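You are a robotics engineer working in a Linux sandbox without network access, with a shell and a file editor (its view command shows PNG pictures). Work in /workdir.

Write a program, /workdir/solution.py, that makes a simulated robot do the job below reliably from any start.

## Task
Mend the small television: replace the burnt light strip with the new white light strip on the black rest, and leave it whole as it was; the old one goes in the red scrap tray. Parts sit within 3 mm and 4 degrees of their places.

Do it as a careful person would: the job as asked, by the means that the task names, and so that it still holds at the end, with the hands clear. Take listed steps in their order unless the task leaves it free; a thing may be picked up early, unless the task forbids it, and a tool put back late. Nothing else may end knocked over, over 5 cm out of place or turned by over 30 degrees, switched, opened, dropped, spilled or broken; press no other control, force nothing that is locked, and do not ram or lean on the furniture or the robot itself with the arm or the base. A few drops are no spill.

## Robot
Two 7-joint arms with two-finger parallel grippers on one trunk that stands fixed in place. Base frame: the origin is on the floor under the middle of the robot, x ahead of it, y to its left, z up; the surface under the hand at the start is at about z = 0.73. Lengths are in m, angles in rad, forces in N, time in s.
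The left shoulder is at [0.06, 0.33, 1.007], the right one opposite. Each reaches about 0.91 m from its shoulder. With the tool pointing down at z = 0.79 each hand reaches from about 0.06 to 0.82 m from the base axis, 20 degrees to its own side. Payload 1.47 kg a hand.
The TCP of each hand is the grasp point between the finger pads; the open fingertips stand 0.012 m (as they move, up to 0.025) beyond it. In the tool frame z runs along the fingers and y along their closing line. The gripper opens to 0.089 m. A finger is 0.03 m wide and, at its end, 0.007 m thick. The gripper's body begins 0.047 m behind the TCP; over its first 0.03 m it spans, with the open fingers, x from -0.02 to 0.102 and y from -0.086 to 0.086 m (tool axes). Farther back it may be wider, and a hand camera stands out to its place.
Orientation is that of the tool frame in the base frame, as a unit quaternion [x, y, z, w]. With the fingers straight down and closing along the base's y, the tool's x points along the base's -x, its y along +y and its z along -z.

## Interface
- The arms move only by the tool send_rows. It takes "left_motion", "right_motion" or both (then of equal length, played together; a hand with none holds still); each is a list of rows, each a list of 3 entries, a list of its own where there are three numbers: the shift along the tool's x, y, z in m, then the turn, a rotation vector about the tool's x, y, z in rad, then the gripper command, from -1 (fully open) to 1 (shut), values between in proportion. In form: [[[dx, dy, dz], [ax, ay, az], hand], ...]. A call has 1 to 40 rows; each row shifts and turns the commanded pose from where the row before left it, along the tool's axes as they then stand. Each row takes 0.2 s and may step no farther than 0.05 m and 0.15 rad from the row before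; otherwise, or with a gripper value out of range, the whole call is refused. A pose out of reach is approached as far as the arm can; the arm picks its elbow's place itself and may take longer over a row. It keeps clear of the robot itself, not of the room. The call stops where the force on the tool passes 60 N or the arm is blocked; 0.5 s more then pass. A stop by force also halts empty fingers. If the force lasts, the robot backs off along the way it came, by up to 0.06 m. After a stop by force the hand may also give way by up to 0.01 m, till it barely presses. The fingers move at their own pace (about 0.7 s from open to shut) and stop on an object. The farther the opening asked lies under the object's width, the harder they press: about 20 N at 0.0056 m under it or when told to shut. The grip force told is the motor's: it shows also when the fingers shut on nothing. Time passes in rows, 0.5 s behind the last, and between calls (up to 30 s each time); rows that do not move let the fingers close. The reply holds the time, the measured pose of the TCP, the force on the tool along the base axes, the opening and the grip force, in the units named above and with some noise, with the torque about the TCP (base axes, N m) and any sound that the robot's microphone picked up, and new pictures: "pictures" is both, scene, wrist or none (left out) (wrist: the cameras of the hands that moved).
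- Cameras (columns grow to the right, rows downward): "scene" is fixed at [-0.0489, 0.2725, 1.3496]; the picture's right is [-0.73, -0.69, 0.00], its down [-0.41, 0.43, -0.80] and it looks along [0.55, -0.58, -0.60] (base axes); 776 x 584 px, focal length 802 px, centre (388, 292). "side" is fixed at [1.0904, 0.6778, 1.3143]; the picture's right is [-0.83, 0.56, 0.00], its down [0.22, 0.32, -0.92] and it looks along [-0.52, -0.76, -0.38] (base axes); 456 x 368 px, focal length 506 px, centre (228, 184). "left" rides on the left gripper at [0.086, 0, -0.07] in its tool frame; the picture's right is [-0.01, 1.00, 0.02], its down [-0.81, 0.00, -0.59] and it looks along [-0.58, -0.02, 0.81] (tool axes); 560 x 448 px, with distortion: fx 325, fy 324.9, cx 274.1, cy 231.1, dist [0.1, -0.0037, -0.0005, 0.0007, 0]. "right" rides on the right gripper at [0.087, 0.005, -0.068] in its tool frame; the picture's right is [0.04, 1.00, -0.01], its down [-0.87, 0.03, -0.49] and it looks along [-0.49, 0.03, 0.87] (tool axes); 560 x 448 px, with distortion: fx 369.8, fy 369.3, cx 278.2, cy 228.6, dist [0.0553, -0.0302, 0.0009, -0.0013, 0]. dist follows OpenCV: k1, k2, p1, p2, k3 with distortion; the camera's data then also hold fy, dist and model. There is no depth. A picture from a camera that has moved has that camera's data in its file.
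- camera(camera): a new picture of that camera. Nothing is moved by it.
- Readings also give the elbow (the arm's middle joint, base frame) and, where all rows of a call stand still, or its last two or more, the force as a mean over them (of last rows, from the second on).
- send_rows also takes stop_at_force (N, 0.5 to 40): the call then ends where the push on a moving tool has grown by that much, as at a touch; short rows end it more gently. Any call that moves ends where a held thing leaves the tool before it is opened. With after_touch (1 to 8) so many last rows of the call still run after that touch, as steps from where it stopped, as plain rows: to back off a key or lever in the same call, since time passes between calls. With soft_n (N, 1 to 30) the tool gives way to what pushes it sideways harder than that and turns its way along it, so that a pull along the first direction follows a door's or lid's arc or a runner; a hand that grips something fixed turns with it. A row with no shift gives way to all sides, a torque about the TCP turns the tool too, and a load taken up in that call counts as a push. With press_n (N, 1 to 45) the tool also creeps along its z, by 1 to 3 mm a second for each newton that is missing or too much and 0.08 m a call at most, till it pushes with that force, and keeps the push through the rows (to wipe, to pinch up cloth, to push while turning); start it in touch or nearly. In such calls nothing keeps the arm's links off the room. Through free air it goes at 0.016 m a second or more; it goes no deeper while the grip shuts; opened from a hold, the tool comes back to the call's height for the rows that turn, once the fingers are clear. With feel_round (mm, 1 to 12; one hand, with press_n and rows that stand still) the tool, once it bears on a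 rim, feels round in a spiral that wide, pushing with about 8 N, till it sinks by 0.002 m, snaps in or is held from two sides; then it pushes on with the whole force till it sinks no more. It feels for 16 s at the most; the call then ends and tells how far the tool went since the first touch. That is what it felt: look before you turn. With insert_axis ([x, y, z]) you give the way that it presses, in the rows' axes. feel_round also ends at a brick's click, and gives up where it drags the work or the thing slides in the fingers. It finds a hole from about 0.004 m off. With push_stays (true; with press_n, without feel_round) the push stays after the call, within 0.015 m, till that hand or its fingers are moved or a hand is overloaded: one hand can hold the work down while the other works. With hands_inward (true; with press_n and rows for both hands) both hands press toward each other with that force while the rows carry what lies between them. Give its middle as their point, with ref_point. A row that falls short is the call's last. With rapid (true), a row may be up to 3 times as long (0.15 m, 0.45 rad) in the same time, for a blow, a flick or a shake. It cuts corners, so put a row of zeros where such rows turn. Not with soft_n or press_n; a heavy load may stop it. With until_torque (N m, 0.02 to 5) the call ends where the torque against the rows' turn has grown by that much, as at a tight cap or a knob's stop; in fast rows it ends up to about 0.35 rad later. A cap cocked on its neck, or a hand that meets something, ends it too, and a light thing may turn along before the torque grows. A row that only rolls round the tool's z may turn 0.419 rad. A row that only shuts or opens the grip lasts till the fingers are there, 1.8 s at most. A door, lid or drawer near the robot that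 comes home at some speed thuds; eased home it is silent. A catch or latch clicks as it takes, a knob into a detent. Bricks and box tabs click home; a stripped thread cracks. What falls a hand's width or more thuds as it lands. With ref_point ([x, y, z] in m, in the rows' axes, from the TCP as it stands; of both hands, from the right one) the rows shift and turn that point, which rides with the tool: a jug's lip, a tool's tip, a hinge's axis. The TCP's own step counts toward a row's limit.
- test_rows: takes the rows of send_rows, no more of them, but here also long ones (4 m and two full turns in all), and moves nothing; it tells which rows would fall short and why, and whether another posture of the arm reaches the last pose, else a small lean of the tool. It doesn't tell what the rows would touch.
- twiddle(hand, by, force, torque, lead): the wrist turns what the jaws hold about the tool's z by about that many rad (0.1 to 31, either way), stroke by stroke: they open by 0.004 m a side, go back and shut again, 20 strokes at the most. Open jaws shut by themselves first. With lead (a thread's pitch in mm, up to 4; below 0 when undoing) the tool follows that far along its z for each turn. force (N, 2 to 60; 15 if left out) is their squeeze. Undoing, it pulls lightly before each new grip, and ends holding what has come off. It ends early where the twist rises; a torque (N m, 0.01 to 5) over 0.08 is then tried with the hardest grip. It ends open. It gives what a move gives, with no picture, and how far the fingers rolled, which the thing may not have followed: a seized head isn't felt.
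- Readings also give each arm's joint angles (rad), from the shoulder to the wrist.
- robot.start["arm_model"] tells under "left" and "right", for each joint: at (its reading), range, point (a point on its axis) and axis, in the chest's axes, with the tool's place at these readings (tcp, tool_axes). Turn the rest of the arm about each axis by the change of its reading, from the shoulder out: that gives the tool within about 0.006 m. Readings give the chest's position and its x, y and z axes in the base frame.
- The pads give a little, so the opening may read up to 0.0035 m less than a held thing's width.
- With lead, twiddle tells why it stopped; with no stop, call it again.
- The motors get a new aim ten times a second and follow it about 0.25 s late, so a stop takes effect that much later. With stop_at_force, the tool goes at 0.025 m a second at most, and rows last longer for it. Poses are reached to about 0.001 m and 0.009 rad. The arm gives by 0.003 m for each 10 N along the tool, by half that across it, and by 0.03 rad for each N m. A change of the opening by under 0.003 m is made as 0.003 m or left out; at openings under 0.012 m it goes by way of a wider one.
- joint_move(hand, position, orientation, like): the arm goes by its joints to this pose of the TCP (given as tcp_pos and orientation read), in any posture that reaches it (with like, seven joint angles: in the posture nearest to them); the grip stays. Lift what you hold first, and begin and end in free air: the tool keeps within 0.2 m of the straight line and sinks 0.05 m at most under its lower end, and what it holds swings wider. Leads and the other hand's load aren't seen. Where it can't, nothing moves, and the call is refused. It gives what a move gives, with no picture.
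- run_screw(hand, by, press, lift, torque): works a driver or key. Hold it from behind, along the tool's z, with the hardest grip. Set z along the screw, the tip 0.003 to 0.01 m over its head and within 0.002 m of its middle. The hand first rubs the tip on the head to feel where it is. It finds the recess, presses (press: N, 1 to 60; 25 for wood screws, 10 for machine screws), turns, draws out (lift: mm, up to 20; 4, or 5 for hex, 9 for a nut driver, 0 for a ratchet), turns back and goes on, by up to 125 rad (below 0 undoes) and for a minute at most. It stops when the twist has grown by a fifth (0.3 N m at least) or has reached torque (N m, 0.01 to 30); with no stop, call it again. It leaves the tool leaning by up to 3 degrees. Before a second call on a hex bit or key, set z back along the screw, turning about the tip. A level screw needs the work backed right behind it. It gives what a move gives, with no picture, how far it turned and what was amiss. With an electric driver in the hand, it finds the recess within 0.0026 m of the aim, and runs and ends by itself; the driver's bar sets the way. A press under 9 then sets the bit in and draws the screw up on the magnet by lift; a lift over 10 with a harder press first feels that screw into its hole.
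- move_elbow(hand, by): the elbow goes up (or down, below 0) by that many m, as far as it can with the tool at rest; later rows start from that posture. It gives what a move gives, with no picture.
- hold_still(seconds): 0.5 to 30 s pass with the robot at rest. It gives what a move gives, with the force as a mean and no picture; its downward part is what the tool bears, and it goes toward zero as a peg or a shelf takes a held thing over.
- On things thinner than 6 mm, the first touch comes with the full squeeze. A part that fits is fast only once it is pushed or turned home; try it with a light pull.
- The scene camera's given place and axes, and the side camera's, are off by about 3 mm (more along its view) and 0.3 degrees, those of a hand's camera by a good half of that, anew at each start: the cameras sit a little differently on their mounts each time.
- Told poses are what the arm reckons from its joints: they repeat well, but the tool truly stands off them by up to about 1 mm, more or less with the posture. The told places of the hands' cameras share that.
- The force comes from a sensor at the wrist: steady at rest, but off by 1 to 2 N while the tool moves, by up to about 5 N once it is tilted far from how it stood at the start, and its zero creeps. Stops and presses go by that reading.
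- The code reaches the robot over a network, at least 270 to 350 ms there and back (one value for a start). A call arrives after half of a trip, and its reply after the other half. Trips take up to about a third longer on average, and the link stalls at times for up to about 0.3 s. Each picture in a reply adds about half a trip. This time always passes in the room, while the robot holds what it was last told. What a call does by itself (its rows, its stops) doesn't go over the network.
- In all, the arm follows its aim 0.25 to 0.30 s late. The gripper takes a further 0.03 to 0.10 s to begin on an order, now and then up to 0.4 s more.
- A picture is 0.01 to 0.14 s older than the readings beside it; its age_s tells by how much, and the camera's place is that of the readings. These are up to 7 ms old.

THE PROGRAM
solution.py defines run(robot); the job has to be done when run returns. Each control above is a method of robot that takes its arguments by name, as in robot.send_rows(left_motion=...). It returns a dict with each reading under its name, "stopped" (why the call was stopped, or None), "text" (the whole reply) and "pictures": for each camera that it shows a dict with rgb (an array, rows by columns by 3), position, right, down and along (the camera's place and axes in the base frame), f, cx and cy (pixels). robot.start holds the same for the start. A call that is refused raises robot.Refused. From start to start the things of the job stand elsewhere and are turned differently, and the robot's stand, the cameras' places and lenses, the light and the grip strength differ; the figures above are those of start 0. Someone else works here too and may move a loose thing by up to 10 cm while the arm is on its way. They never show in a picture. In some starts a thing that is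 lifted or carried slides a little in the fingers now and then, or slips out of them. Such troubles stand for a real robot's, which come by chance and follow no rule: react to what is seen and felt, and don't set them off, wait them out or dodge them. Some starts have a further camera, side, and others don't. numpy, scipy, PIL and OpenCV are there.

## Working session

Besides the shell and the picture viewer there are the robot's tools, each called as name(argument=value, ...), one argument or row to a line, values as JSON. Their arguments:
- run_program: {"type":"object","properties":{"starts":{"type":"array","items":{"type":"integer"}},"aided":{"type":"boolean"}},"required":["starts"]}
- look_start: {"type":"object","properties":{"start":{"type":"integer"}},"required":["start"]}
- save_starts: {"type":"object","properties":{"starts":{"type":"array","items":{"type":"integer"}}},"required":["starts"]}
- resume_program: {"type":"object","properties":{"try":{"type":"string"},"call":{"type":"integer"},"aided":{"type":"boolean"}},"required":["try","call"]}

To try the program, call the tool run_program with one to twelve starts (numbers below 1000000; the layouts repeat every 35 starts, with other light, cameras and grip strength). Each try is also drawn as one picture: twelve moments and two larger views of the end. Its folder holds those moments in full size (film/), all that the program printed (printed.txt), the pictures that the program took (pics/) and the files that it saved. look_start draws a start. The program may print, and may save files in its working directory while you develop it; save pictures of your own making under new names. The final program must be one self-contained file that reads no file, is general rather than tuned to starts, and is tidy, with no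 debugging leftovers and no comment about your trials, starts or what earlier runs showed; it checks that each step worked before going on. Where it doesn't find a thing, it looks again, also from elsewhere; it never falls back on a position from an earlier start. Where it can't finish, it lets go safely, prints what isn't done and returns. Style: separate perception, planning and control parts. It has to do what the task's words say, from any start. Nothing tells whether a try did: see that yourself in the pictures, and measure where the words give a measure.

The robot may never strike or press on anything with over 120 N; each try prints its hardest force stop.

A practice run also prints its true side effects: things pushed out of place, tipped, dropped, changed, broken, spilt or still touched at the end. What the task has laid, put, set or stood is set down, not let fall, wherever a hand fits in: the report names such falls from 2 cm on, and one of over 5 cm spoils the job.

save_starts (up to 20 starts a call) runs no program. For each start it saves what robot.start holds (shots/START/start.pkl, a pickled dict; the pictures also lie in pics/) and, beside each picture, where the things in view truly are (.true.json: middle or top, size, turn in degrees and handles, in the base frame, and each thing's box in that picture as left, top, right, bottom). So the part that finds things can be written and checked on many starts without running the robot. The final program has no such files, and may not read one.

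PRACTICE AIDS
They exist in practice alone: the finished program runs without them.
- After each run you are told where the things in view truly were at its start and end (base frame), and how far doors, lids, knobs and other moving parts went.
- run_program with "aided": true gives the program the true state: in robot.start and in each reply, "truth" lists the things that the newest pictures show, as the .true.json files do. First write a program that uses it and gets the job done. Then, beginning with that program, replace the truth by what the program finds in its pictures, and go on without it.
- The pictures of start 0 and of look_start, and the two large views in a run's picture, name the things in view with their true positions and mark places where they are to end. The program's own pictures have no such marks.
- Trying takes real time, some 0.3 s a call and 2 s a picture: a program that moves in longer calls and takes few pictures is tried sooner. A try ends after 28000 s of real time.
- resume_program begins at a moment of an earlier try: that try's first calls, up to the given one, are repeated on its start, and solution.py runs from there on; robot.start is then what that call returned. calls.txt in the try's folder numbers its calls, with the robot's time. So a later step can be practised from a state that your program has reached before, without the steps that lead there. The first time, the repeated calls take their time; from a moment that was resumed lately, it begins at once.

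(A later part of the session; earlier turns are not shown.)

```bash
cd /workdir && cat src/50_control.py && cat src/70_job.py
```

```text
# =============================================================================
# Control
# =============================================================================

class Hands:
    """Moves, grips and pictures. Rows count from the commanded pose, so that pose is kept track of as `aims`.

    Each move returns whether it was stopped.
    """
    MOST_ROWS = 40

    def __init__(self, robot):
        self.robot, self.readings = robot, dict(robot.start)
        self.aims = {hand: self.tool(hand) for hand in HANDS}
        self.asked_openings = dict.fromkeys(HANDS, FULL_OPENING)
        self.zero_forces, self.sounds = {hand: np.zeros(3) for hand in HANDS}, ""
        pictures = robot.start["pictures"]
        self.mounts = {hand: inverse(self.tool(hand)) @ View(pictures[hand]).camera for hand in HANDS}
        self.mount_errors = {hand: measure_mount_error([pictures[hand]], [self.tool(hand)])[0] for hand in HANDS}

    def tool(self, hand):
        rotation = Rotation.from_quat(self.readings[f"{hand}_orientation"]).as_matrix()
        return pose_of(rotation, self.readings[f"{hand}_tcp_pos"])

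    def joints(self, hand):
        return np.array(self.readings[f"{hand}_joint angles"])

    def opening(self, hand):
        return float(np.clip(self.readings[f"{hand}_gripper_width"], 0, FULL_OPENING))

    def force(self, hand):
        """The force on a hand, counted from the last `tare`."""
        return self.readings.get(f"{hand}_mean force", self.readings[f"{hand}_ft_force"]) - self.zero_forces[hand]

    def load(self, hand):
        return -self.force(hand)[2]

    def tare(self, hand):
        self.zero_forces[hand] += self.force(hand)

    def heard(self):
        """The sounds since this was last asked."""
        sounds, self.sounds = self.sounds, ""
        return sounds

    def look(self, camera):
        reply = self.robot.camera(camera=camera)
        self.sounds += str(reply.get("heard", ""))
        picture = reply["pictures"][camera]
        if camera not in HANDS:
            return View(picture)
        tool = View(picture).camera @ inverse(self.mounts[camera])
        return View(picture, tool, self.opening(camera), self.mount_errors[camera])

    def move(self, hand, *poses, step=0.035, **options):
        """Go through the poses in straight lines, `step` m a row at the most."""
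        path = [self.aims[hand]]
        for pose in poses:
            length, angle = difference(path[-1], pose)
            path += steps_between(path[-1], pose, int(max(length / step, angle / 0.12)) + 1)[1:]
        stopped = self._send({hand: path}, **options) or difference(path[-1], self.tool(hand))[0] > 0.005
        # The joints' play scatters the readings round the aim, so a free hand's aim follows them only by half.
        self.aims[hand] = between(path[-1], self.tool(hand), 1.0 if stopped else 0.5)
        return stopped

    def touch(self, hand, pose, force=4.0, step=0.0015):
        """Creep toward a pose until something resists with this force."""
        start = self.aims[hand]
        stopped = self.move(hand, pose, step=step, stop_at_force=force)
        if stopped:
            way, gone = pose[:3, 3] - start[:3, 3], self.tool(hand)[:3, 3] - start[:3, 3]
            self.aims[hand] = between(start, pose, gone @ way / (way @ way))
        return stopped

    def strain(self, ways, rows=2):
        """Lead the aims of hands that are held back by what they touch through poses, and let the forces settle."""
        paths = {hand: [self.aims[hand]] for hand in ways}
        for hand, poses in ways.items():
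            for pose in poses:
                paths[hand] += steps_between(paths[hand][-1], pose, rows)[1:]
        stopped = self._send({hand: path + path[-1:] * 3 for hand, path in paths.items()})
        self.aims.update({hand: self.tool(hand) if stopped else path[-1] for hand, path in paths.items()})
        return stopped

    def swing(self, hand, pose, posture):
        """Go to a pose by the joints, or else in a straight line."""
        try:
            reply = self.robot.joint_move(hand=hand, position=pose[:3, 3].tolist(), like=posture.tolist(),
                                          orientation=Rotation.from_matrix(pose[:3, :3]).as_quat().tolist())
        except self.robot.Refused:
            return self.move(hand, pose)
        stopped = self._note(reply)
        self.aims[hand] = self.tool(hand) if stopped else pose
        return stopped

    def set_opening(self, hand, opening):
        if abs(opening - self.asked_openings[hand]) > 0.002:
            self.asked_openings[hand] = opening
            self._send({hand: [self.aims[hand]] * 3})

    def _rows(self, hand, path):
        command = float(np.clip(1 - 2 * self.asked_openings[hand] / FULL_OPENING, -1, 1))
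        changes = (inverse(before) @ after for before, after in zip(path, path[1:]))
        return [[change[:3, 3].round(7).tolist(), rotation_vector(change).round(7).tolist(), command] for change in changes]

    def _send(self, paths, **options):
        for first in range(0, max(map(len, paths.values())) - 1, self.MOST_ROWS):
            motions = {f"{hand}_motion": self._rows(hand, path[first:first + self.MOST_ROWS + 1])
                       for hand, path in paths.items()}
            if self._note(self.robot.send_rows(**motions, **options)):
                return True
        return False

    def _note(self, reply):
        self.readings = {key: value for key, value in self.readings.items() if "mean force" not in key}
        self.readings.update(reply)
        self.sounds += str(reply.get("heard", ""))
        return bool(reply["stopped"])

# =============================================================================
# The job
# =============================================================================

ATTEMPTS = 5    # at each step


class Repair(Worker):
    """Each step can be begun again from wherever a failed attempt has left the parts."""

    def __init__(self, robot):
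        super().__init__(robot)
        self.survey = [View(picture, self.hands.tool(name), FULL_OPENING, self.hands.mount_errors[name])
                       if name in HANDS else View(picture) for name, picture in robot.start["pictures"].items()]
        self.latched = True
        self.side = None    # of the burnt strip

    def steps(self):
        return [("find the television", self.find_set),
                ("find the new strip and the scrap tray", self.find_loose_parts),
                ("take off the screen", self.take_off_screen),
                ("take off the diffuser", self.take_off_diffuser),
                ("tell which strip is burnt", self.find_burnt_strip),
                ("pull the first post", functools.partial(self.pull_post, 1)),
                ("pull the second post", functools.partial(self.pull_post, -1)),
                ("put the burnt strip in the scrap tray", self.scrap_old_strip),
                ("fit the new strip", self.fit_new_strip),
                ("press on the first post", functools.partial(self.refit_post, 1)),
                ("press on the second post", functools.partial(self.refit_post, -1)),
                ("put back the diffuser", self.refit_diffuser),
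                ("put back the screen", self.refit_screen),
                ("click the screen home", self.click_screen)]

    # --- Surveying ---

    def find_set(self):
        sightings = [spot_screen(view, shift(0.55, 0, 0.79), 0.6) for view in self.survey]
        if not any(sightings):
            self.look_round()
            raise Trouble("no camera shows it")
        rough = max(filter(None, sightings), key=lambda sighting: sighting.support * sighting.share)
        self.use(Bench(rough.pose, rough.growth), self.survey)
        hand, tool = self.choose_view(self.bench.screen.corners(margin=0.04))
        views = [self.look_from(hand, tool)]
        aside = self.planner.sidestep(hand, self.bench.screen.corners(margin=0.015))
        if aside is not None:
            views.append(self.look_from(hand, aside))
        exact = measure_screen(views, rough.pose) if aside is not None else None
        if exact is None or exact.share < 0.92 - 0.05 * len(self.vain_eyes):    # a lamp's glare can spoil an edge
            self.survey = views + [self.look("scene")]
            self.vain_eyes.append(views[0].eye)
            raise Trouble("it can't be measured from here")
        self.survey += views + [self.look("scene")]
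        self.use(Bench(exact.pose, exact.growth), self.survey)

    def look_round(self):
        """Begin the survey afresh, with both hands a little higher and turned."""
        for hand in HANDS:
            unwinding = np.sign(self.hands.joints(hand)[6]) * SIDE[hand]
            self.hands.move(hand, raised(self.hands.aims[hand], 0.02) @ turn(Z, 0.8 * unwinding))
        self.survey = [self.look(camera) for camera in ("scene", *HANDS)]

    def find_loose_parts(self):
        bench = self.bench
        for part, rest_height in ((bench.new_strip, 0.012), (bench.tray, 0.0)):
            near = raised(bench.on_table(part, bench.case.pose @ shift(-0.1)), rest_height)
            for views in ([view for view in self.survey if view.tool is not None], self.survey[:1]):
                if part.pose is None:
                    part.pose = self.scan(part, views, near, 0.4, leniency=0.05)
            if part.pose is None:
                self.locate(part)

    # --- Taking apart ---

    def take_off_screen(self):
        bench, screen = self.bench, self.bench.screen
        if self.latched:
            self.unlatch_screen()
        elif bench.diffuser.pose is not None:    # the screen may have dragged it along
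            view = self.view_of(bench.diffuser.corners(margin=0.05))
            view.hide(screen.corners(margin=0.01))
            self.track(bench.diffuser, view, radius=0.08)
        for side in (1, -1):
            if not self.planner.parking(screen):
                beside = bench.on_table(screen, bench.case.pose @ shift(-0.05, side * 0.3))
                self.survey.append(self.view_of(screen.corners(beside, margin=0.04)))
                self.use(bench, self.survey)
        _, _, place = self.pick(screen, lambda: self.planner.parking(screen))
        if overlap(screen.corners(), bench.case.corners()):
            self.latched = not self.lift_off()
            if self.latched:
                raise Trouble("its catch still holds")
            bench.put_in_set(bench.diffuser, shift(z=bench.diffuser.seat_height))
        self.set_down(place)

    def unlatch_screen(self):
        screen = self.bench.screen
        hand, _, prop, outward = required(self.planner.pry(), "the hands can't get at it")
        self.travel(OTHER[hand], screen.pose @ approach_to(prop, outward)[0], 0.0)
        _, _, prop, outward = self.pick(screen, self.planner.pry)
        self.latched = not self.pry(prop, outward)
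        self.let_go()
        if self.latched:
            raise Trouble("its catch doesn't let go")

    def take_off_diffuser(self):
        diffuser = self.bench.diffuser
        self.inspect(self.bench.screen)
        _, _, place = self.pick(diffuser, lambda: self.planner.parking(diffuser))
        self.set_down(place)

    def find_burnt_strip(self):
        bench, case = self.bench, self.bench.case
        view = self.view_of(case.corners(margin=0.015))
        if not self.track(case, view):
            self.locate(case)
        redness = {side: bench.old_strip.shade([view], case.pose @ case.seat(side), REDNESS) for side in (-1, 1)}
        self.side = max(redness, key=redness.get)
        if not redness[self.side] > redness[-self.side] + 0.1:
            self.vain_eyes.append(view.eye)
            raise Trouble("both strips look alike from here")
        bench.put_in_set(bench.old_strip, case.seat(self.side))
        for (side, end), post in bench.posts.items():
            bench.put_in_set(post, case.pin(side, end))

    def pull_post(self, end):
        case, post = self.bench.case, self.bench.posts[self.side, end]
        self.pick(post, lambda: self.planner.grip(post, case.pose @ case.lane(end)))
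        if not self.twist_off():
            raise Trouble("it doesn't come off")
        hand = self.set_down(case.pose @ case.lane(end))
        if not self.track(case, self.look(hand)):    # the twisting may have turned it
            self.inspect(case)
        self.bench.put_in_set(post, inverse(case.pose) @ post.pose)

    def scrap_old_strip(self):
        strip, tray = self.bench.old_strip, self.bench.tray

        def place():
            return facing(raised(tray.pose, -tray.depth - strip.bottom), strip.pose)

        if self.is_scrapped():
            return
        hand, _ = self.pick(strip, lambda: self.planner.grip(strip, place()))
        self.bench.case.filled_seats = (-self.side,)
        self.carry(place())
        view = self.look(hand)
        view.hide(strip.corners(margin=0.003))
        if not self.track(tray, view, partly=True):
            self.locate(tray)
        self.set_down(place())
        if not self.is_scrapped():
            raise Trouble("it doesn't lie in the tray")

    def is_scrapped(self):
        strip, tray = self.bench.old_strip, self.bench.tray
        self.inspect(tray)
        if strip not in self.bench.in_set:
            self.inspect(strip)
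        return tray.covers(strip.corners()) and strip.corners()[:, 2].max() < tray.pose[2, 3] + 0.003

    # --- Putting together ---

    def fit_new_strip(self):
        strip, case = self.bench.new_strip, self.bench.case
        seat = case.seat(self.side)
        strip.pose = facing(strip.pose, case.pose)
        self.inspect(case)
        hand, _ = self.pick(strip, lambda: self.planner.grip(strip, case.pose @ seat))
        strip.outline_shows = False
        with self.or_put_back():
            self.carry(case.pose @ seat)
            self.see_held(self.look(hand))
            self.insert(seat, case.pin_height, slack=0.0025, camera=hand)
        self.leave_in_seat(seat, hand)
        case.filled_seats = (-1, 1)

    def refit_post(self, end):
        case, post = self.bench.case, self.bench.posts[self.side, end]
        pin = case.pin(self.side, end)
        if post.covers((case.pose @ pin)[:3, 3]):
            self.pull_post(end)
        hand, _ = self.pick(post, lambda: self.planner.grip(post, case.pose @ pin))
        with self.or_put_back():
            self.carry(case.pose @ pin)
            self.insert(pin, case.pin_height, slack=case.pin_height - 0.0008)
            clicked = self.press(hand, post.pose[:3, 3], most_force=11.0, twists=TWISTS)
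            self.check_hold()
            if not clicked:
                raise Trouble("it doesn't click")
        self.release()
        self.bench.put_in_set(post, pin)

    def refit_diffuser(self):
        diffuser = self.bench.diffuser
        if not self.is_seated(diffuser, or_else=self.take_off_diffuser):
            self.refit_panel(diffuser, self.bench.case, diffuser.seat_height, slack=0.002)

    def refit_screen(self):
        screen, diffuser = self.bench.screen, self.bench.diffuser
        if not self.is_seated(screen, or_else=self.take_off_screen):
            self.refit_panel(screen, diffuser, screen.seat_height - diffuser.seat_height, slack=0.004)

    def is_seated(self, panel, or_else):
        """Whether a panel lies in its seat. If it lies amiss on the case, `or_else` is done."""
        case, seat = self.bench.case, shift(z=panel.seat_height)
        if overlap(panel.corners(), case.corners()):
            self.inspect(panel)
            if lies_at(panel, case.pose @ seat):
                self.bench.put_in_set(panel, seat)
                return True
            or_else()
        return False

    def refit_panel(self, panel, base, height, slack):
        """Lay a panel into its seat, at this height on a base. The other hand's camera sees first the base and then
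        the held panel from one and the same pose, so that its errors drop out."""
        planned = raised(base.pose, height)
        hand, grip = required(self.planner.grip(panel, planned), f"no hand can get at the {panel.name}")
        self.travel(hand, raised(panel.pose @ grip, HOVER), open_width(panel))
        both = np.vstack([base.corners(margin=0.005), panel.corners(raised(planned, 0.025), margin=0.005)])
        carrying = self.planner.carry_room(hand, panel, grip, [planned, raised(planned, 0.03)])
        watcher, lookout = self.choose_view(both, [OTHER[hand]], carrying)
        view = self.look_from(watcher, lookout)
        self.vain_eyes.append(view.eye)    # should this attempt fail
        if not self.track(base, view):
            self.locate(base)
        place = raised(level(base.pose[:3, 3], yaw_of(base.pose)), height)
        if difference(place, planned)[0] > 0.012:
            raise Trouble(f"the {base.name} has been moved")
        seat = inverse(self.bench.case.pose) @ place
        self.pick(panel, lambda: self.planner.grip(panel, place, hands=[hand]))
        with self.or_put_back():
            self.carry(place)
            self.see_held(self.look_from(watcher, lookout))
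            self.insert(seat, -panel.bottom - height, slack, watcher)
        self.leave_in_seat(seat, watcher)

    def click_screen(self):
        screen = self.bench.screen
        hand, pose = self.hover(screen, lambda: self.planner.fingertip_on(screen, -screen.depth * Z), 0.0)
        target = screen.pose @ pose
        self.go(hand, raised(target, 0.014))
        clicked = self.hands.touch(hand, raised(target, -0.008)) and self.press(hand, screen.pose[:3, 3], most_force=50.0)
        self.go(hand, raised(target, HOVER))
        if not clicked:
            raise Trouble("its catch doesn't take")


def run(robot):
    repair = Repair(robot)
    steps = repair.steps()
    for index, (name, step) in enumerate(steps):
        repair.vain_eyes.clear()
        for _ in range(ATTEMPTS):
            try:
                step()
                break
            except (Trouble, robot.Refused) as trouble:
                print(f"Couldn't {name}: {trouble}.")
                repair.stand_back()
        else:
            print("Not done:", "; ".join(name for name, _ in steps[index:]))
            return
    repair.stand_back()
```

```bash
cd /workdir && cat src/60_skills.py
```

```text
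# =============================================================================
# Skills: each joins perception, planning and control, and raises Trouble if it didn't work
# =============================================================================

TWISTS = (0.12, -0.12) * 4 + (0,)    # they break a post's friction on its pin
FEELING_OFFSETS = 0.002 * np.array([(0, 0), (1, 0), (-1, 0), (0, 1), (0, -1), (1, 1), (-1, -1), (1, -1), (-1, 1)])


@dataclass
class Hold:
    hand: str
    part: Part
    grip: np.ndarray    # the tool's pose in the part's frame


def required(result, complaint):
    if result is None:
        raise Trouble(complaint)
    return result


def lies_at(part, place):
    distance, angle = difference(part.pose, place)
    return distance < 0.005 and angle < 0.03


class Worker:
    def __init__(self, robot):
        self.hands = Hands(robot)
        self.planner = Planner(robot.start, self.hands)
        self.bench = self.hold = None
        self.vain_eyes = []    # places from where a look has told nothing

    def use(self, bench, views):
        self.bench = bench
        bench.map_mat(views)
        self.planner.use(bench)

    def idle_hands(self):
        return [hand for hand in HANDS if not (self.hold and self.hold.hand == hand)]

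    # --- Going places ---

    def go(self, hand, *poses, step=0.035):
        if self.hands.move(hand, *poses, step=step):
            raise Trouble(f"the {hand} hand was stopped on its way")

    def travel(self, hand, target, opening=None, has_priority=True):
        """Bring an empty hand to a pose, over the parts and past the other arm."""
        opening = self.hands.asked_openings[hand] if opening is None else opening
        route = self.planner.route(hand, target, opening, self.planner.body(OTHER[hand]))
        if route is None and has_priority and not self.hold:
            wished = required(self.planner.route(hand, target, opening), f"the {hand} hand has no way to its place")
            self.draw_back(OTHER[hand], wished.swept)
            route = self.planner.route(hand, target, opening, self.planner.body(OTHER[hand]))
        required(route, f"the {hand} hand has no free way")
        if difference(self.hands.aims[hand], route.leave)[0] > 0.005:
            self.go(hand, route.leave)
        self.hands.set_opening(hand, opening)
        if any(self.hands.swing(hand, *station) for station in route.stations):
            raise Trouble(f"the {hand} hand was stopped on its way")
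        if max(difference(self.hands.aims[hand], target)) > 0.004:
            self.go(hand, target)

    def draw_back(self, hand, room):
        """Have an idle hand leave a room as best it can; whether it is clear of it."""
        if gap_between(room, self.planner.body(hand)) < ARM_GAP:
            pose = self.planner.waiting_pose(hand, room)
            if pose is not None:
                self.travel(hand, pose, has_priority=False)
        return gap_between(room, self.planner.body(hand)) >= ARM_GAP

    def make_way(self, hand, swept):
        """Have an idle hand leave the room that the other arm is about to sweep."""
        if not self.draw_back(hand, swept):
            raise Trouble(f"the {hand} hand can't make way")

    # --- Looking ---

    def look(self, camera):
        view = self.hands.look(camera)
        for hand in HANDS:
            if hand != camera:
                view.hide_balls(self.planner.body(hand))
        return view

    def choose_view(self, points, hands=None, keep_out=NOTHING, unlike=()):
        """An idle hand, and a pose from which it can see these points."""
        if self.hold:
            keep_out = np.vstack([self.planner.body(self.hold.hand), keep_out])
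        choice = self.planner.viewpoint(hands or self.idle_hands(), points, keep_out, [*unlike, *self.vain_eyes])
        return required(choice, "no camera can get a view")

    def look_from(self, hand, tool):
        self.travel(hand, tool)
        return self.look(hand)

    def view_of(self, points, **wishes):
        return self.look_from(*self.choose_view(points, **wishes))

    def freedom(self, part):
        if isinstance(part, (Post, Tray)):
            return LEVEL_AT_HEIGHT + ANY_SIZE * isinstance(part, Tray)
        return LEVEL if part in self.bench.in_set and not isinstance(part, Panel) else ANY_POSE

    def track(self, part, view, partly=False, radius=0.03, leniency=0.05):
        """Update a part's pose if the view shows it at or near the place where it is thought to be."""
        sighting = best_sighting(part, [view], [part.pose], self.freedom(part), 0.006, leniency, partly)
        pose = sighting.pose if sighting else self.scan(part, [view], part.pose, radius)
        if pose is not None:
            self.bench.note(part, pose)
        return pose is not None

    def scan(self, part, views, near, radius, leniency=0.0):
        """Search pictures for a part within a radius; its pose, or None."""
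        sighting = hunt(part, views, self.bench.guesses(part, views, near, radius), self.freedom(part), leniency)
        return sighting and facing(sighting.pose, near)

    def locate(self, part):
        """Find a part anew: round its last place from two sides, then all over the mat."""
        last = self.bench.on_table(part, self.bench.case.pose) if part.pose is None else part.pose
        round_set = [self.bench.on_table(part, self.bench.case.pose @ shift(x, y))
                     for x, y in ((-0.17, 0), (-0.15, -0.25), (-0.15, 0.25), (0.03, -0.28), (0.03, 0.3))]
        eyes = []
        for place in [last, last] + round_set:
            with contextlib.suppress(Trouble):
                view = self.view_of(part.corners(place, margin=0.07), unlike=eyes[-1:])
                near = pose_of(last[:3, :3], (*place[:2, 3], last[2, 3]))
                pose = self.scan(part, [view], near, 0.2 if eyes else 0.12, leniency=0.2)
                eyes.append(view.eye)
                if pose is not None:
                    pose = self.scan(part, [self.view_of(part.corners(pose, margin=0.02))], pose, 0.08)
                if pose is not None:
                    return self.bench.note(part, pose)
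        raise Trouble(f"the {part.name} is nowhere to be seen")

    def inspect(self, part):
        """Have an idle hand see exactly where a part is."""
        if not self.track(part, self.view_of(part.corners(margin=0.015))):
            self.locate(part)

    # --- Taking parts ---

    def hover(self, part, choose, opening):
        """Bring a hand to just above a part and take a last look. `choose` gives the hand, its pose on the part
        and whatever else; it is asked again whenever the part turns out to lie elsewhere."""
        for leniency in (0.05, 0.1, 0.2, 0.3):
            choice = required(choose(), f"no hand can get at the {part.name}")
            (hand, grip), planned = choice[:2], part.pose
            self.make_way(OTHER[hand], self.planner.bodies_at(hand, [planned @ grip, raised(planned @ grip, HOVER)], opening))
            self.travel(hand, raised(planned @ grip, HOVER), opening)
            self.hands.tare(hand)
            view, case = self.look(hand), self.bench.case
            if not isinstance(part, Panel) and case.covers(planned[:3, 3]) and not self.track(case, view):
                self.locate(case)
            elif not self.track(part, view, partly=True, leniency=leniency):
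                self.locate(part)
            elif np.all(difference(planned, part.pose) < np.array([0.01, 0.1])):
                self.make_way(OTHER[hand], self.planner.bodies_at(hand, [part.pose @ grip], opening))
                return choice
        raise Trouble(f"the {part.name} doesn't show where it was seen before")

    def pick(self, part, choose):
        choice = self.hover(part, choose, open_width(part))
        hand, grip = choice[:2]
        target = part.pose @ grip
        self.go(hand, raised(target, 0.018))
        is_panel = isinstance(part, Panel)    # its low frame needs the fingers right on its sheet
        deeper = 0.006 if is_panel else 0.001 * min(part.failed_holds, 3)
        if self.hands.touch(hand, raised(target, -deeper), force=2.5) or self.hands.load(hand) < -1.5:
            if self.hands.tool(hand)[2, 3] > target[2, 3] + 0.004:
                raise Trouble(f"something keeps the fingers from the {part.name}")
            self.go(hand, raised(target, self.hands.tool(hand)[2, 3] - target[2, 3] + 0.0015))
        self.hands.set_opening(hand, 0.0)
        self.hold = Hold(hand, part, grip if is_panel else raised(grip, self.hands.tool(hand)[2, 3] - target[2, 3]))
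        self.hands.heard()
        self.check_hold()
        return choice

    def is_holding(self):
        return -0.004 < self.hands.opening(self.hold.hand) - self.hold.part.grip_width < 0.005

    def check_hold(self):
        """Bring the held part's pose up to date; if it isn't held, see where it lies."""
        hand, part, grip = vars(self.hold).values()
        pose = self.hands.aims[hand] @ inverse(grip)
        if not self.is_holding():
            part.pose = self.bench.fallen(part, pose)
            part.failed_holds += 1
            self.release()
            self.locate(part)
            raise Trouble(f"the {part.name} isn't between the fingers")
        part.pose = pose

    def twist_off(self):
        """Draw the held post gently off its pin with quick twists to and fro. It is free once it has risen
        and pulls no more; else it is eased back and False is returned."""
        hand, post, grip = vars(self.hold).values()
        seated, start = post.pose, self.hands.aims[hand]
        for height in np.minimum(np.arange(0.005, 0.02, 0.001), 0.011):
            self.hands.strain({hand: [raised(seated, height) @ turn(Z, angle) @ grip for angle in TWISTS]})
            if self.hands.tool(hand)[2, 3] > start[2, 3] + 0.0045 and self.hands.load(hand) < 1.2:
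                self.check_hold()
                self.bench.take_from_set(post)
                return True
        self.hands.strain({hand: [start]}, rows=6)
        return False

    def lift_off(self):
        """Raise the held screen off the case, its far side a little ahead and giving way sideways, so that it doesn't wedge.
        If it pulls with much more than its weight, it is eased back and False is returned."""
        hand, screen, grip = vars(self.hold).values()
        start = self.hands.aims[hand]
        held_side = np.sign(grip[0, 3]) * screen.pose[:3, 0]
        aim = turn_about(screen.pose[:3, 3] + screen.half[0] * held_side, np.cross(Z, held_side), 0.025) @ start
        for stage in range(8):
            aim = shift(*0.0005 * self.hands.force(hand)[:2], 0.003) @ aim
            self.hands.strain({hand: [aim]})
            if not self.is_holding():
                break
            if stage >= 3 and self.hands.load(hand) > 5.0:
                self.hands.strain({hand: [start]}, rows=6)
                return False
        self.check_hold()
        return True

    def pry(self, prop, outward):
        """Draw the held corner of the screen up against the other hand's prop; whether the catch let go."""
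        hand, screen, _ = vars(self.hold).values()
        helper, start = OTHER[hand], self.hands.aims[hand]
        waiting, near = (screen.pose @ pose for pose in approach_to(prop, outward))
        outward, corner = screen.pose[:3, :3] @ outward, screen.pose[:3, :2] @ np.sign(prop[:2, 3])
        self.travel(helper, waiting, 0.0)
        try:
            self.go(helper, near, step=0.02)
            self.hands.touch(helper, shift(*-0.014 * outward) @ near, force=2.5, step=0.001)
            propped, up, down = self.hands.aims[helper], 0.006, 0.0
            for stage in range(20):
                squeeze = (0.0015 + 0.001 * stage) * outward
                peeled = turn(np.cross(corner, Z), 0.025 + 0.0015 * stage) @ start
                self.hands.strain({hand: [pose_of(peeled[:3, :3], start[:3, 3] + squeeze + up * Z)],
                                   helper: [shift(*-squeeze - down * Z) @ propped]}, rows=2 if stage else 4)
                rise, slid = self.hands.tool(hand)[2, 3] - start[2, 3], propped[2, 3] - self.hands.tool(helper)[2, 3]
                if "pop" in self.hands.heard():
                    return True
                if rise > 0.004 and self.hands.load(hand) < 3.0:
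                    return self.hands.opening(hand) > screen.grip_width / 2
                # The corner is kept a little off the table, and the prop at the verge of sliding.
                up += 0.001 + 0.7 * (0.0045 - rise)
                down += 0.0008 + 0.5 * (0.0004 * stage - slid)
            return False
        finally:
            risen = raised(start, max(0.002, self.hands.tool(hand)[2, 3] - start[2, 3]))
            self.hands.strain({hand: [risen], helper: [near]}, rows=5)
            self.hands.move(helper, waiting, step=0.02)

    # --- Moving and placing parts ---

    def move_held(self, *poses, step=0.025):
        """Move the held part through these poses."""
        hand, part, grip = vars(self.hold).values()
        self.make_way(OTHER[hand], self.planner.carry_room(hand, part, grip, list(poses)))
        self.bench.take_from_set(part)
        stopped = self.hands.move(hand, *(pose @ grip for pose in poses), step=step)
        self.check_hold()
        if stopped:
            raise Trouble(f"the {part.name} was stopped on its way")

    def carry(self, goal):
        """Bring the held part to just above a place."""
        part = self.hold.part
        self.move_held(raised(part.pose, 0.004), raised(part.pose, 0.01), *self.planner.carry_path(part, goal))

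    def see(self, part, view):
        """Take a part's pose from a view; with a strip also that of the case, which shows round it."""
        if isinstance(part, Strip) and not self.track(self.bench.case, view, partly=True):
            raise Trouble("the case isn't where it was")
        if not self.track(part, view):
            self.vain_eyes.append(view.eye)
            raise Trouble(f"the {part.name} doesn't show where it should be")

    def see_held(self, view):
        """Take from a view how the part sits in the fingers."""
        hand, part, _ = vars(self.hold).values()
        self.see(part, view)
        self.hold.grip = inverse(part.pose) @ self.hands.tool(hand)

    def lower(self, goal):
        """Lower the held part until it bears, and tell how far above the goal that is."""
        hand, part, grip = vars(self.hold).values()
        self.hands.touch(hand, raised(goal @ grip, -0.006))
        self.check_hold()
        return part.pose[2, 3] - goal[2, 3]

    def set_down(self, place):
        """Lay the held part down in a place and see that it lies there; returns the hand, which is then above it."""
        hand, part, _ = vars(self.hold).values()
        if not part.covers(place[:3, 3]) or tilt_of(part.pose) > 0.03:
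            self.carry(place)
        self.move_held(raised(place, max(0.012, part.pose[2, 3] - place[2, 3])), step=0.012)
        if self.lower(place) > 0.008:
            raise Trouble(f"something lies where the {part.name} is to go")
        part.pose = place
        self.release()
        if not self.track(part, self.look(hand), partly=True):
            self.inspect(part)
        if difference(part.pose, place)[0] > 0.02:
            raise Trouble(f"the {part.name} doesn't lie where it was put")
        return hand

    def insert(self, seat, entry, slack, camera=None):
        """Lower the held part into a seat, given in the case's frame. It enters at the height `entry`, and is in once
        it bears lower than `slack`. A camera lines it up first; if it lands on top, it is tried a little aside."""
        case, part = self.bench.case, self.hold.part
        for offset in FEELING_OFFSETS:
            aim = seat @ shift(*offset)
            for gap in (0.007, 0.004) if camera else ():
                self.move_held(raised(case.pose @ aim, entry + gap), step=0.008)
                self.see_held(self.look(camera))
            self.move_held(raised(case.pose @ aim, entry + 0.003), step=0.005)
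            short = self.lower(case.pose @ aim)
            if short < slack:
                return
            self.move_held(raised(part.pose, max(entry - short, 0) + 0.004), step=0.004)
        raise Trouble(f"the {part.name} doesn't go into its seat")

    def leave_in_seat(self, seat, camera):
        """Let go of an inserted part, and see that it lies in its seat."""
        case, part = self.bench.case, self.hold.part
        self.release()
        self.see(part, self.look(camera))
        if not lies_at(part, case.pose @ seat):
            raise Trouble(f"the {part.name} doesn't lie in its seat")
        self.bench.put_in_set(part, seat)

    @contextlib.contextmanager
    def or_put_back(self):
        """If what is done with the held part fails, it goes back to where it lay."""
        origin = self.hold.part.pose
        try:
            yield
        except Trouble:
            if self.hold and (not isinstance(self.hold.part, Post) or self.twist_off()):
                self.set_down(origin)
            raise

    def press(self, hand, spot, most_force, twists=(0,)):
        """Press down on a spot harder and harder, twisting about it and giving way sideways, and ease off again;
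        whether a catch was heard to take."""
        start, clicked = self.hands.aims[hand], "snap" in self.hands.heard()
        for _ in range(round(14 + most_force / 3)):
            force = self.hands.force(hand)
            if clicked or self.hands.tool(hand)[2, 3] < start[2, 3] - 0.007:
                break
            deeper = shift(*0.0003 * force[:2], -0.002 * (force[2] < most_force)) @ self.hands.aims[hand]
            self.hands.strain({hand: [turn_about(spot, Z, angle) @ deeper for angle in twists]})
            clicked = "snap" in self.hands.heard()
        self.hands.strain({hand: [raised(start, self.hands.tool(hand)[2, 3] - start[2, 3])]}, rows=3)
        return clicked

    def release(self):
        hand, part, _ = vars(self.hold).values()
        self.hold = None
        self.hands.set_opening(hand, open_width(part))
        self.go(hand, raised(self.hands.aims[hand], 0.02), raised(self.hands.aims[hand], HOVER))

    def let_go(self):
        """Set down whatever is held, right where it is."""
        if self.hold:
            with contextlib.suppress(Trouble):
                part = self.hold.part
                self.lower(raised(part.pose, self.bench.table - part.corners()[:, 2].min()))
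                self.release()

    def stand_back(self):
        """Let go, and take both hands well away from the parts and from each other."""
        self.let_go()
        for hand in self.idle_hands() if self.bench else ():
            with contextlib.suppress(Trouble):
                self.travel(hand, self.planner.resting_pose(hand))
```

```bash
cd /workdir && cat build.py dev/sub.py dev/env.py dev/tail.py dev/r.sh dev/all.sh; ls dev runs | head -100
```

```text
"""build.py [final] | [resume RUN STEP [CALL]] [stop STEP] [extra FILE]"""
import sys,glob,re
a=sys.argv[1:]
s='\n\n\n'.join(open(f).read().strip('\n') for f in sorted(glob.glob('/workdir/src/*.py')))+'\n'
if 'final' not in a:
    res=None
    if 'resume' in a:
        i=a.index('resume'); run,step=a[i+1],int(a[i+2])
        call=int(a[i+3]) if len(a)>i+3 and a[i+3].isdigit() else min(int(re.findall(r'_(\d+)\.pkl',f)[0]) for f in glob.glob(f'/workdir/runs/{run}/state{step}_*.pkl'))
        res=(run,step,call); print(res)
    if 'extra' in a: s+=open(a[a.index('extra')+1]).read()
    s+=f"\nDROPS,NDROPS={(eval(a[a.index('drops')+1]),int(a[a.index('drops')+2])) if 'drops' in a else (None,0)}"
    s+=f"\nRESUME={res}\nSTOP={int(a[a.index('stop')+1]) if 'stop' in a else None}\n"+open('/workdir/dev/tail.py').read()
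open('/workdir/solution.py','w').write(s)
def sub(f,a,b):
    f='/workdir/'+f
    s=open(f).read(); assert s.count(a)==1,(f,a,s.count(a)); open(f,'w').write(s.replace(a,b))

G='src/10_geometry.py'; V='src/20_view.py'; T='src/30_parts.py'; F='src/35_finding.py'; P='src/40_planning.py'; C='src/50_control.py'; S='src/60_skills.py'; J='src/70_job.py'
def cut(f,a,b,new):
    s=open('/workdir/'+f).read(); i=s.index(a); j=s.index(b,i) if b else len(s); open('/workdir/'+f,'w').write(s[:i]+new+s[j:])
import glob as _g,sys,pickle,time
for _f in sorted(_g.glob('/workdir/src/[1-9]*.py')): exec(compile(open(_f).read(),_f,'exec'))
sys.path.insert(0,'/workdir/dev')
import shots
np.set_printoptions(suppress=True,precision=4,linewidth=170)
def tool_of(d,h): return pose_of(Rotation.from_quat(d[h+'_orientation']).as_matrix(),d[h+'_tcp_pos'])
_M={}
def mount(s,h):
    if (s,h) not in _M:
        d=shots.start(s); _M[s,h]=measure_mount_error([d['pictures'][h]],[tool_of(d,h)])[0]
    return _M[s,h]
def oldview(f,h='right',s=0):
    d=pickle.load(open('/workdir/runs/'+f+'.pkl','rb'))
    return View(d['pic'],tool_of(d['read'],h),d['read'][h+'_gripper_width'],mount(s,h))
def draw(v,part,pose,name,k=2):
    im=cv2.resize(v.rgb.astype(np.uint8)[:,:,::-1],None,fx=k,fy=k,interpolation=cv2.INTER_CUBIC)
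    e=part.edges(apply(np.linalg.inv(pose),v.eye))
    for p in v.project(apply(pose,e.points)): cv2.circle(im,tuple(np.rint((p+0.5)*k-0.5).astype(int).tolist()),1,(0,0,255),-1)
    cv2.imwrite(name,im)
def rep(tag,s): print(tag,s.pose[:3,3],np.degrees([yaw_of(s.pose),s.pose[2,0],s.pose[2,1]]).round(2),round(s.growth,4),s.support,round(s.share,2))
class _U(pickle.Unpickler):
    def persistent_load(s,k): return None if k=='robot' else globals()[k]
def _setstate(s,d): s.__dict__.update(d); s.rgb=s.rgb.astype(np.float32)
View.__setstate__=_setstate
def load(f): return _U(open(_g.glob('/workdir/runs/'+f+'*.pkl')[0],'rb')).load()
TRUE={'screen':'silver-framed screen','diffuser':'white diffuser panel','case':'small television case','burnt strip':'burnt light strip','new strip':'white light strip','post':'blue support post','scrap tray':'red scrap tray'}
def part_in(d,name,k=0): return [p for p in d['parts'] if p.name==name][k]
def true_pose(d,part):
    ts=[t for t in d['truth'] if t['name']==TRUE[part.name]]
    if not ts: return None
    t=min(ts,key=lambda t:np.linalg.norm(part.pose[:3,3]-t['centre']))
    return facing(level((*t['centre'][:2],t['centre'][2]-(part.top+part.bottom)/2),np.radians(t['yaw']+90)),part.pose)
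def mont(ims,out,cols=3):
    while len(ims)%cols: ims.append(np.zeros_like(ims[0]))
    cv2.imwrite(out,np.vstack([np.hstack(ims[i:i+cols]) for i in range(0,len(ims),cols)]))
def pic(v,part=None,pose=None,k=1):
    im=cv2.resize(v.rgb.astype(np.uint8)[:,:,::-1],None,fx=k,fy=k,interpolation=cv2.INTER_CUBIC)
    if part is not None and pose is not None:
        e=part.edges(apply(np.linalg.inv(pose),v.eye))
        for p in v.project(apply(pose,e.points)): cv2.circle(im,tuple(np.rint((p+0.5)*k-0.5).astype(int).tolist()),1,(0,255,0),-1)
    return im
def picview(f,s,h=None,opening=0.0149):
    import json
    p=json.load(open('/workdir/runs/'+f+'.json')); p['rgb']=cv2.imread('/workdir/runs/'+f+'.png')[:,:,::-1]
    if h is None: return View(p)
    d=shots.start(s); m=inverse(tool_of(d,h))@View(d['pictures'][h]).camera
    return View(p,View(p).camera@inverse(m),opening,mount(s,h))
def masked(v,part=None,pose=None):
    im=pic(v,part,pose); im[v.open_area==0]=im[v.open_area==0]*np.array([0.6,0.6,1.0]); return im


# ----------------------------------------------------------------- development only
import pickle as _pk, time as _time, traceback as _tb
np.set_printoptions(suppress=True, precision=4, linewidth=200)
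import builtins as _bi
_LOGF = open('log.txt', 'w')
def print(*a):
    _bi.print(*a, file=_LOGF, flush=True)
    if not str(a[0]).startswith((' ', '==', 'TROUBLE')): _bi.print(*a)
class _Log:
    def __init__(s, robot, n=0):
        s._r = robot; s.start = robot.start; s.Refused = robot.Refused; s.n = n; s.truth = []; s.t = 0
    def __getattr__(s, name):
        f = getattr(s._r, name)
        def call(**kw):
            try: rep = f(**kw)
            except s.Refused as e:
                print('   REFUSED', name, e); raise
            s.n += 1
            if rep.get('truth') and name == 'camera': s.truth = rep['truth']
            if name != 'camera':
                h = kw.get('hand') or ('left' if 'left_motion' in kw else 'right'); s.t = rep['time_s']
                extra = [l[:150] for l in rep['text'].split('\n') if not l.startswith(('left_', 'right_', 'chest', 'time_s')) and 'joints allow' not in l]
                extra = [('touch' if 'changed by as much' in l else l) for l in extra]
                print('  %d %s %s%s t%.0f p%s F%s w%.4f q3=%.2f q7=%.2f %s' % (s.n, name[:5], h[0], len(kw.get(h + '_motion', [])) or '', rep['time_s'], rep[h + '_tcp_pos'],
                      rep.get(h + '_mean force', rep[h + '_ft_force']), rep[h + '_gripper_width'], rep[h + '_joint angles'][2], rep[h + '_joint angles'][6], extra or ''))
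                if 'left_motion' in kw and 'right_motion' in kw: print('          r p%s F%s w%.4f' % (rep['right_tcp_pos'], rep.get('right_mean force', rep['right_ft_force']), rep['right_gripper_width']))
            return rep
        return call
class _P(_pk.Pickler):
    def persistent_id(s, o):
        if isinstance(o, _Log): return 'robot'
        if isinstance(o, type) and globals().get(o.__name__) is o and o.__module__ == __name__: return o.__name__
class _U(_pk.Unpickler):
    def persistent_load(s, k): return _L if k == 'robot' else globals()[k]
View.__getstate__ = lambda s: {**s.__dict__, 'rgb': s.rgb.astype(np.uint8), '_channels': {}}
def _setstate(s, d): s.__dict__.update(d); s.rgb = s.rgb.astype(np.float32)
View.__setstate__ = _setstate
def _dump(o, name):
    with open(name, 'wb') as f: _P(f).dump(o)
_look = Worker.look
def _look2(s, camera):
    v = _look(s, camera); v.n = _L.n; print('  %d look %s' % (_L.n, camera))
    b = s.bench
    _dump(dict(view=v, truth=_L.truth, parts=b.placed_parts() if b else []), 'v%03d.pkl' % _L.n); return v
Worker.look = _look2
_TRUE = {'screen': 'silver-framed screen', 'diffuser': 'white diffuser panel', 'case': 'small television case', 'burnt strip': 'burnt light strip',
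         'new strip': 'white light strip', 'post': 'blue support post', 'scrap tray': 'red scrap tray'}
_best = best_sighting
def best_sighting(part, views, guesses, freedom, slack=0.005, leniency=0.0, partly=False):
    s = _best(part, views, guesses, freedom, slack, leniency, partly); ok = s is not None
    if ok and leniency == 1.0: return s
    if not ok and guesses: s = max((fit(part, views, g, freedom, slack) for g in guesses), key=lambda s: s.support * s.share)
    if s:
        mid = apply(s.pose, (0, 0, (part.top + part.bottom) / 2)); err = ''
        ts = [t for t in _L.truth if t['name'] == _TRUE[part.name]]
        if ts:
            t = min(ts, key=lambda t: np.linalg.norm(mid - t['centre']))
            err = 'ERR %s %.1f' % (((mid - t['centre']) * 1000).round(1), (np.degrees(yaw_of(s.pose)) - t['yaw']) % 180 - 90)
        print('     %s %s %s %s size %.4f n%d %.2f moved %s %s' % ('saw' if ok else 'MISSED', part.name, s.pose[:3, 3], np.degrees([yaw_of(s.pose), s.pose[2, 0], s.pose[2, 1]]).round(1),
              s.growth * part.scale, s.support, s.share, ((s.pose[:3, 3] - guesses[0][:3, 3]) * 1000).round(1), err))
    return s if ok else None
_lower = Worker.lower
def _lower2(s, goal):
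    name = s.hold.part.name; r = _lower(s, goal); print('     short %s %.1f' % (name, 1000 * r)); return r
Worker.lower = _lower2
if DROPS:
    _move_held = Worker.move_held
    _rng = None; _plan = None; _cnt = {}
    def _move_held2(s, *poses, step=0.025):
        global _rng, _plan
        if _rng is None:
            _rng = np.random.default_rng(int(abs(s.bench.table) * 1e7))
            _plan = [DROPS[i] for i in _rng.permutation(len(DROPS))[:NDROPS]]; print('DROPS', _plan)
        hand, part, grip = vars(s.hold).values()
        if len(poses) > 2 and _STEP in _plan:
            _plan.remove(_STEP)
            k = int(_rng.integers(2, len(poses) + 1)); print('DROP', part.name, k, len(poses))
            s.make_way(OTHER[hand], s.planner.carry_room(hand, part, grip, list(poses)))
            s.bench.take_from_set(part)
            s.hands.move(hand, *(p @ grip for p in poses[:k]), step=step)
            s.hands.asked_openings[hand] = open_width(part)
            s.hands.move(hand, *[poses[min(k, len(poses) - 1)] @ grip] * 3, step=step)
            s.hands.readings[hand + '_gripper_width'] = 0.0
            s.check_hold()
        _move_held(s, *poses, step=step)
    Worker.move_held = _move_held2
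_run, _steps, _Repair = run, Repair.steps, Repair
def run(robot):
    global _L
    _L = _Log(robot, RESUME[2] if RESUME else 0)
    def steps(s):
        def wrap(i, name, step):
            def go():
                global _STEP; _STEP = i
                print('== step %d %s: call %d t%.0f cpu %.0f' % (i, name, _L.n, _L.t, _time.process_time()))
                if i: _dump(s, 'state%d_%d.pkl' % (i, _L.n))
                if i == STOP: raise SystemExit
                try: step()
                except Trouble as e:
                    print('TROUBLE', name, '->', e); raise
            return name, go
        return [wrap(i, *x) for i, x in enumerate(_steps(s))][RESUME[1] if RESUME else 0:]
    Repair.steps = steps
    if RESUME:
        old = _U(open('/workdir/runs/%s/state%d_%d.pkl' % RESUME, 'rb')).load()
        Repair.__init__ = lambda s, robot: s.__dict__.update(old.__dict__)
    try: _run(_L)
    except SystemExit: pass
    print('END call %d t%.0f cpu %.0f' % (_L.n, _L.t, _time.process_time()))
for d in /workdir/runs/$1_*; do echo "## $(basename $d) $(tail -1 $d/log.txt | cut -c1-150)"; grep -E "TROUBLE|MISSED|leant|REFUSED|thud|left the|slid|slip|crack|Traceback" $d/log.txt | cut -c1-${W:-190} | head -${N:-12}; grep "short" $d/log.txt | awk '{printf "%s %s, ", substr($2,1,3), $NF}'; echo; done
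cd /workdir; export OMP_NUM_THREADS=1
python dev/plan.py $(seq 0 17) > /tmp/p0.txt 2>&1 & python dev/plan.py $(seq 18 34) > /tmp/p1.txt 2>&1; wait; cat /tmp/p0.txt /tmp/p1.txt > /tmp/p.txt
dev:
all.sh
ba.py
casebench.py
env.py
fingers.py
kin0.py
lib0.py
lost.py
lostset.py
meas.py
mk.py
mont.py
ortho.py
park.py
plan.py
pop_head.py
pop_head2.py
pop_head3.py
pop_head4.py
r.sh
rel.py
shots.py
striph.py
sub.py
t.py
tail.py
watch.py
x.py

runs:
003_start0
004_start0
005_start0
006_start0
007_start0
008_start0
009_start0
010_start0
011_start0
012_start0
014_start0
015_start0
016_start0
017_start0
017_start35
018_start0
018_start105
018_start35
018_start70
019_start0
019_start105
019_start35
019_start70
020_start35
020_start70
021_start35
021_start70
022_start35
022_start70
023_start0
024_start35
024_start70
025_start35
025_start70
026_start140
026_start175
026_start35
026_start70
027_start140
027_start210
027_start35
027_start70
028_start5
028_start7
029_start7
030_start7
031_start0
031_start3
032_start0
033_start1
033_start2
033_start3
033_start4
034_start1
034_start5
034_start6
034_start7
035_start1
035_start6
035_start8
035_start9
036_start1
037_start10
037_start11
037_start12
037_start13
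037_start14
037_start15
037_start16
```

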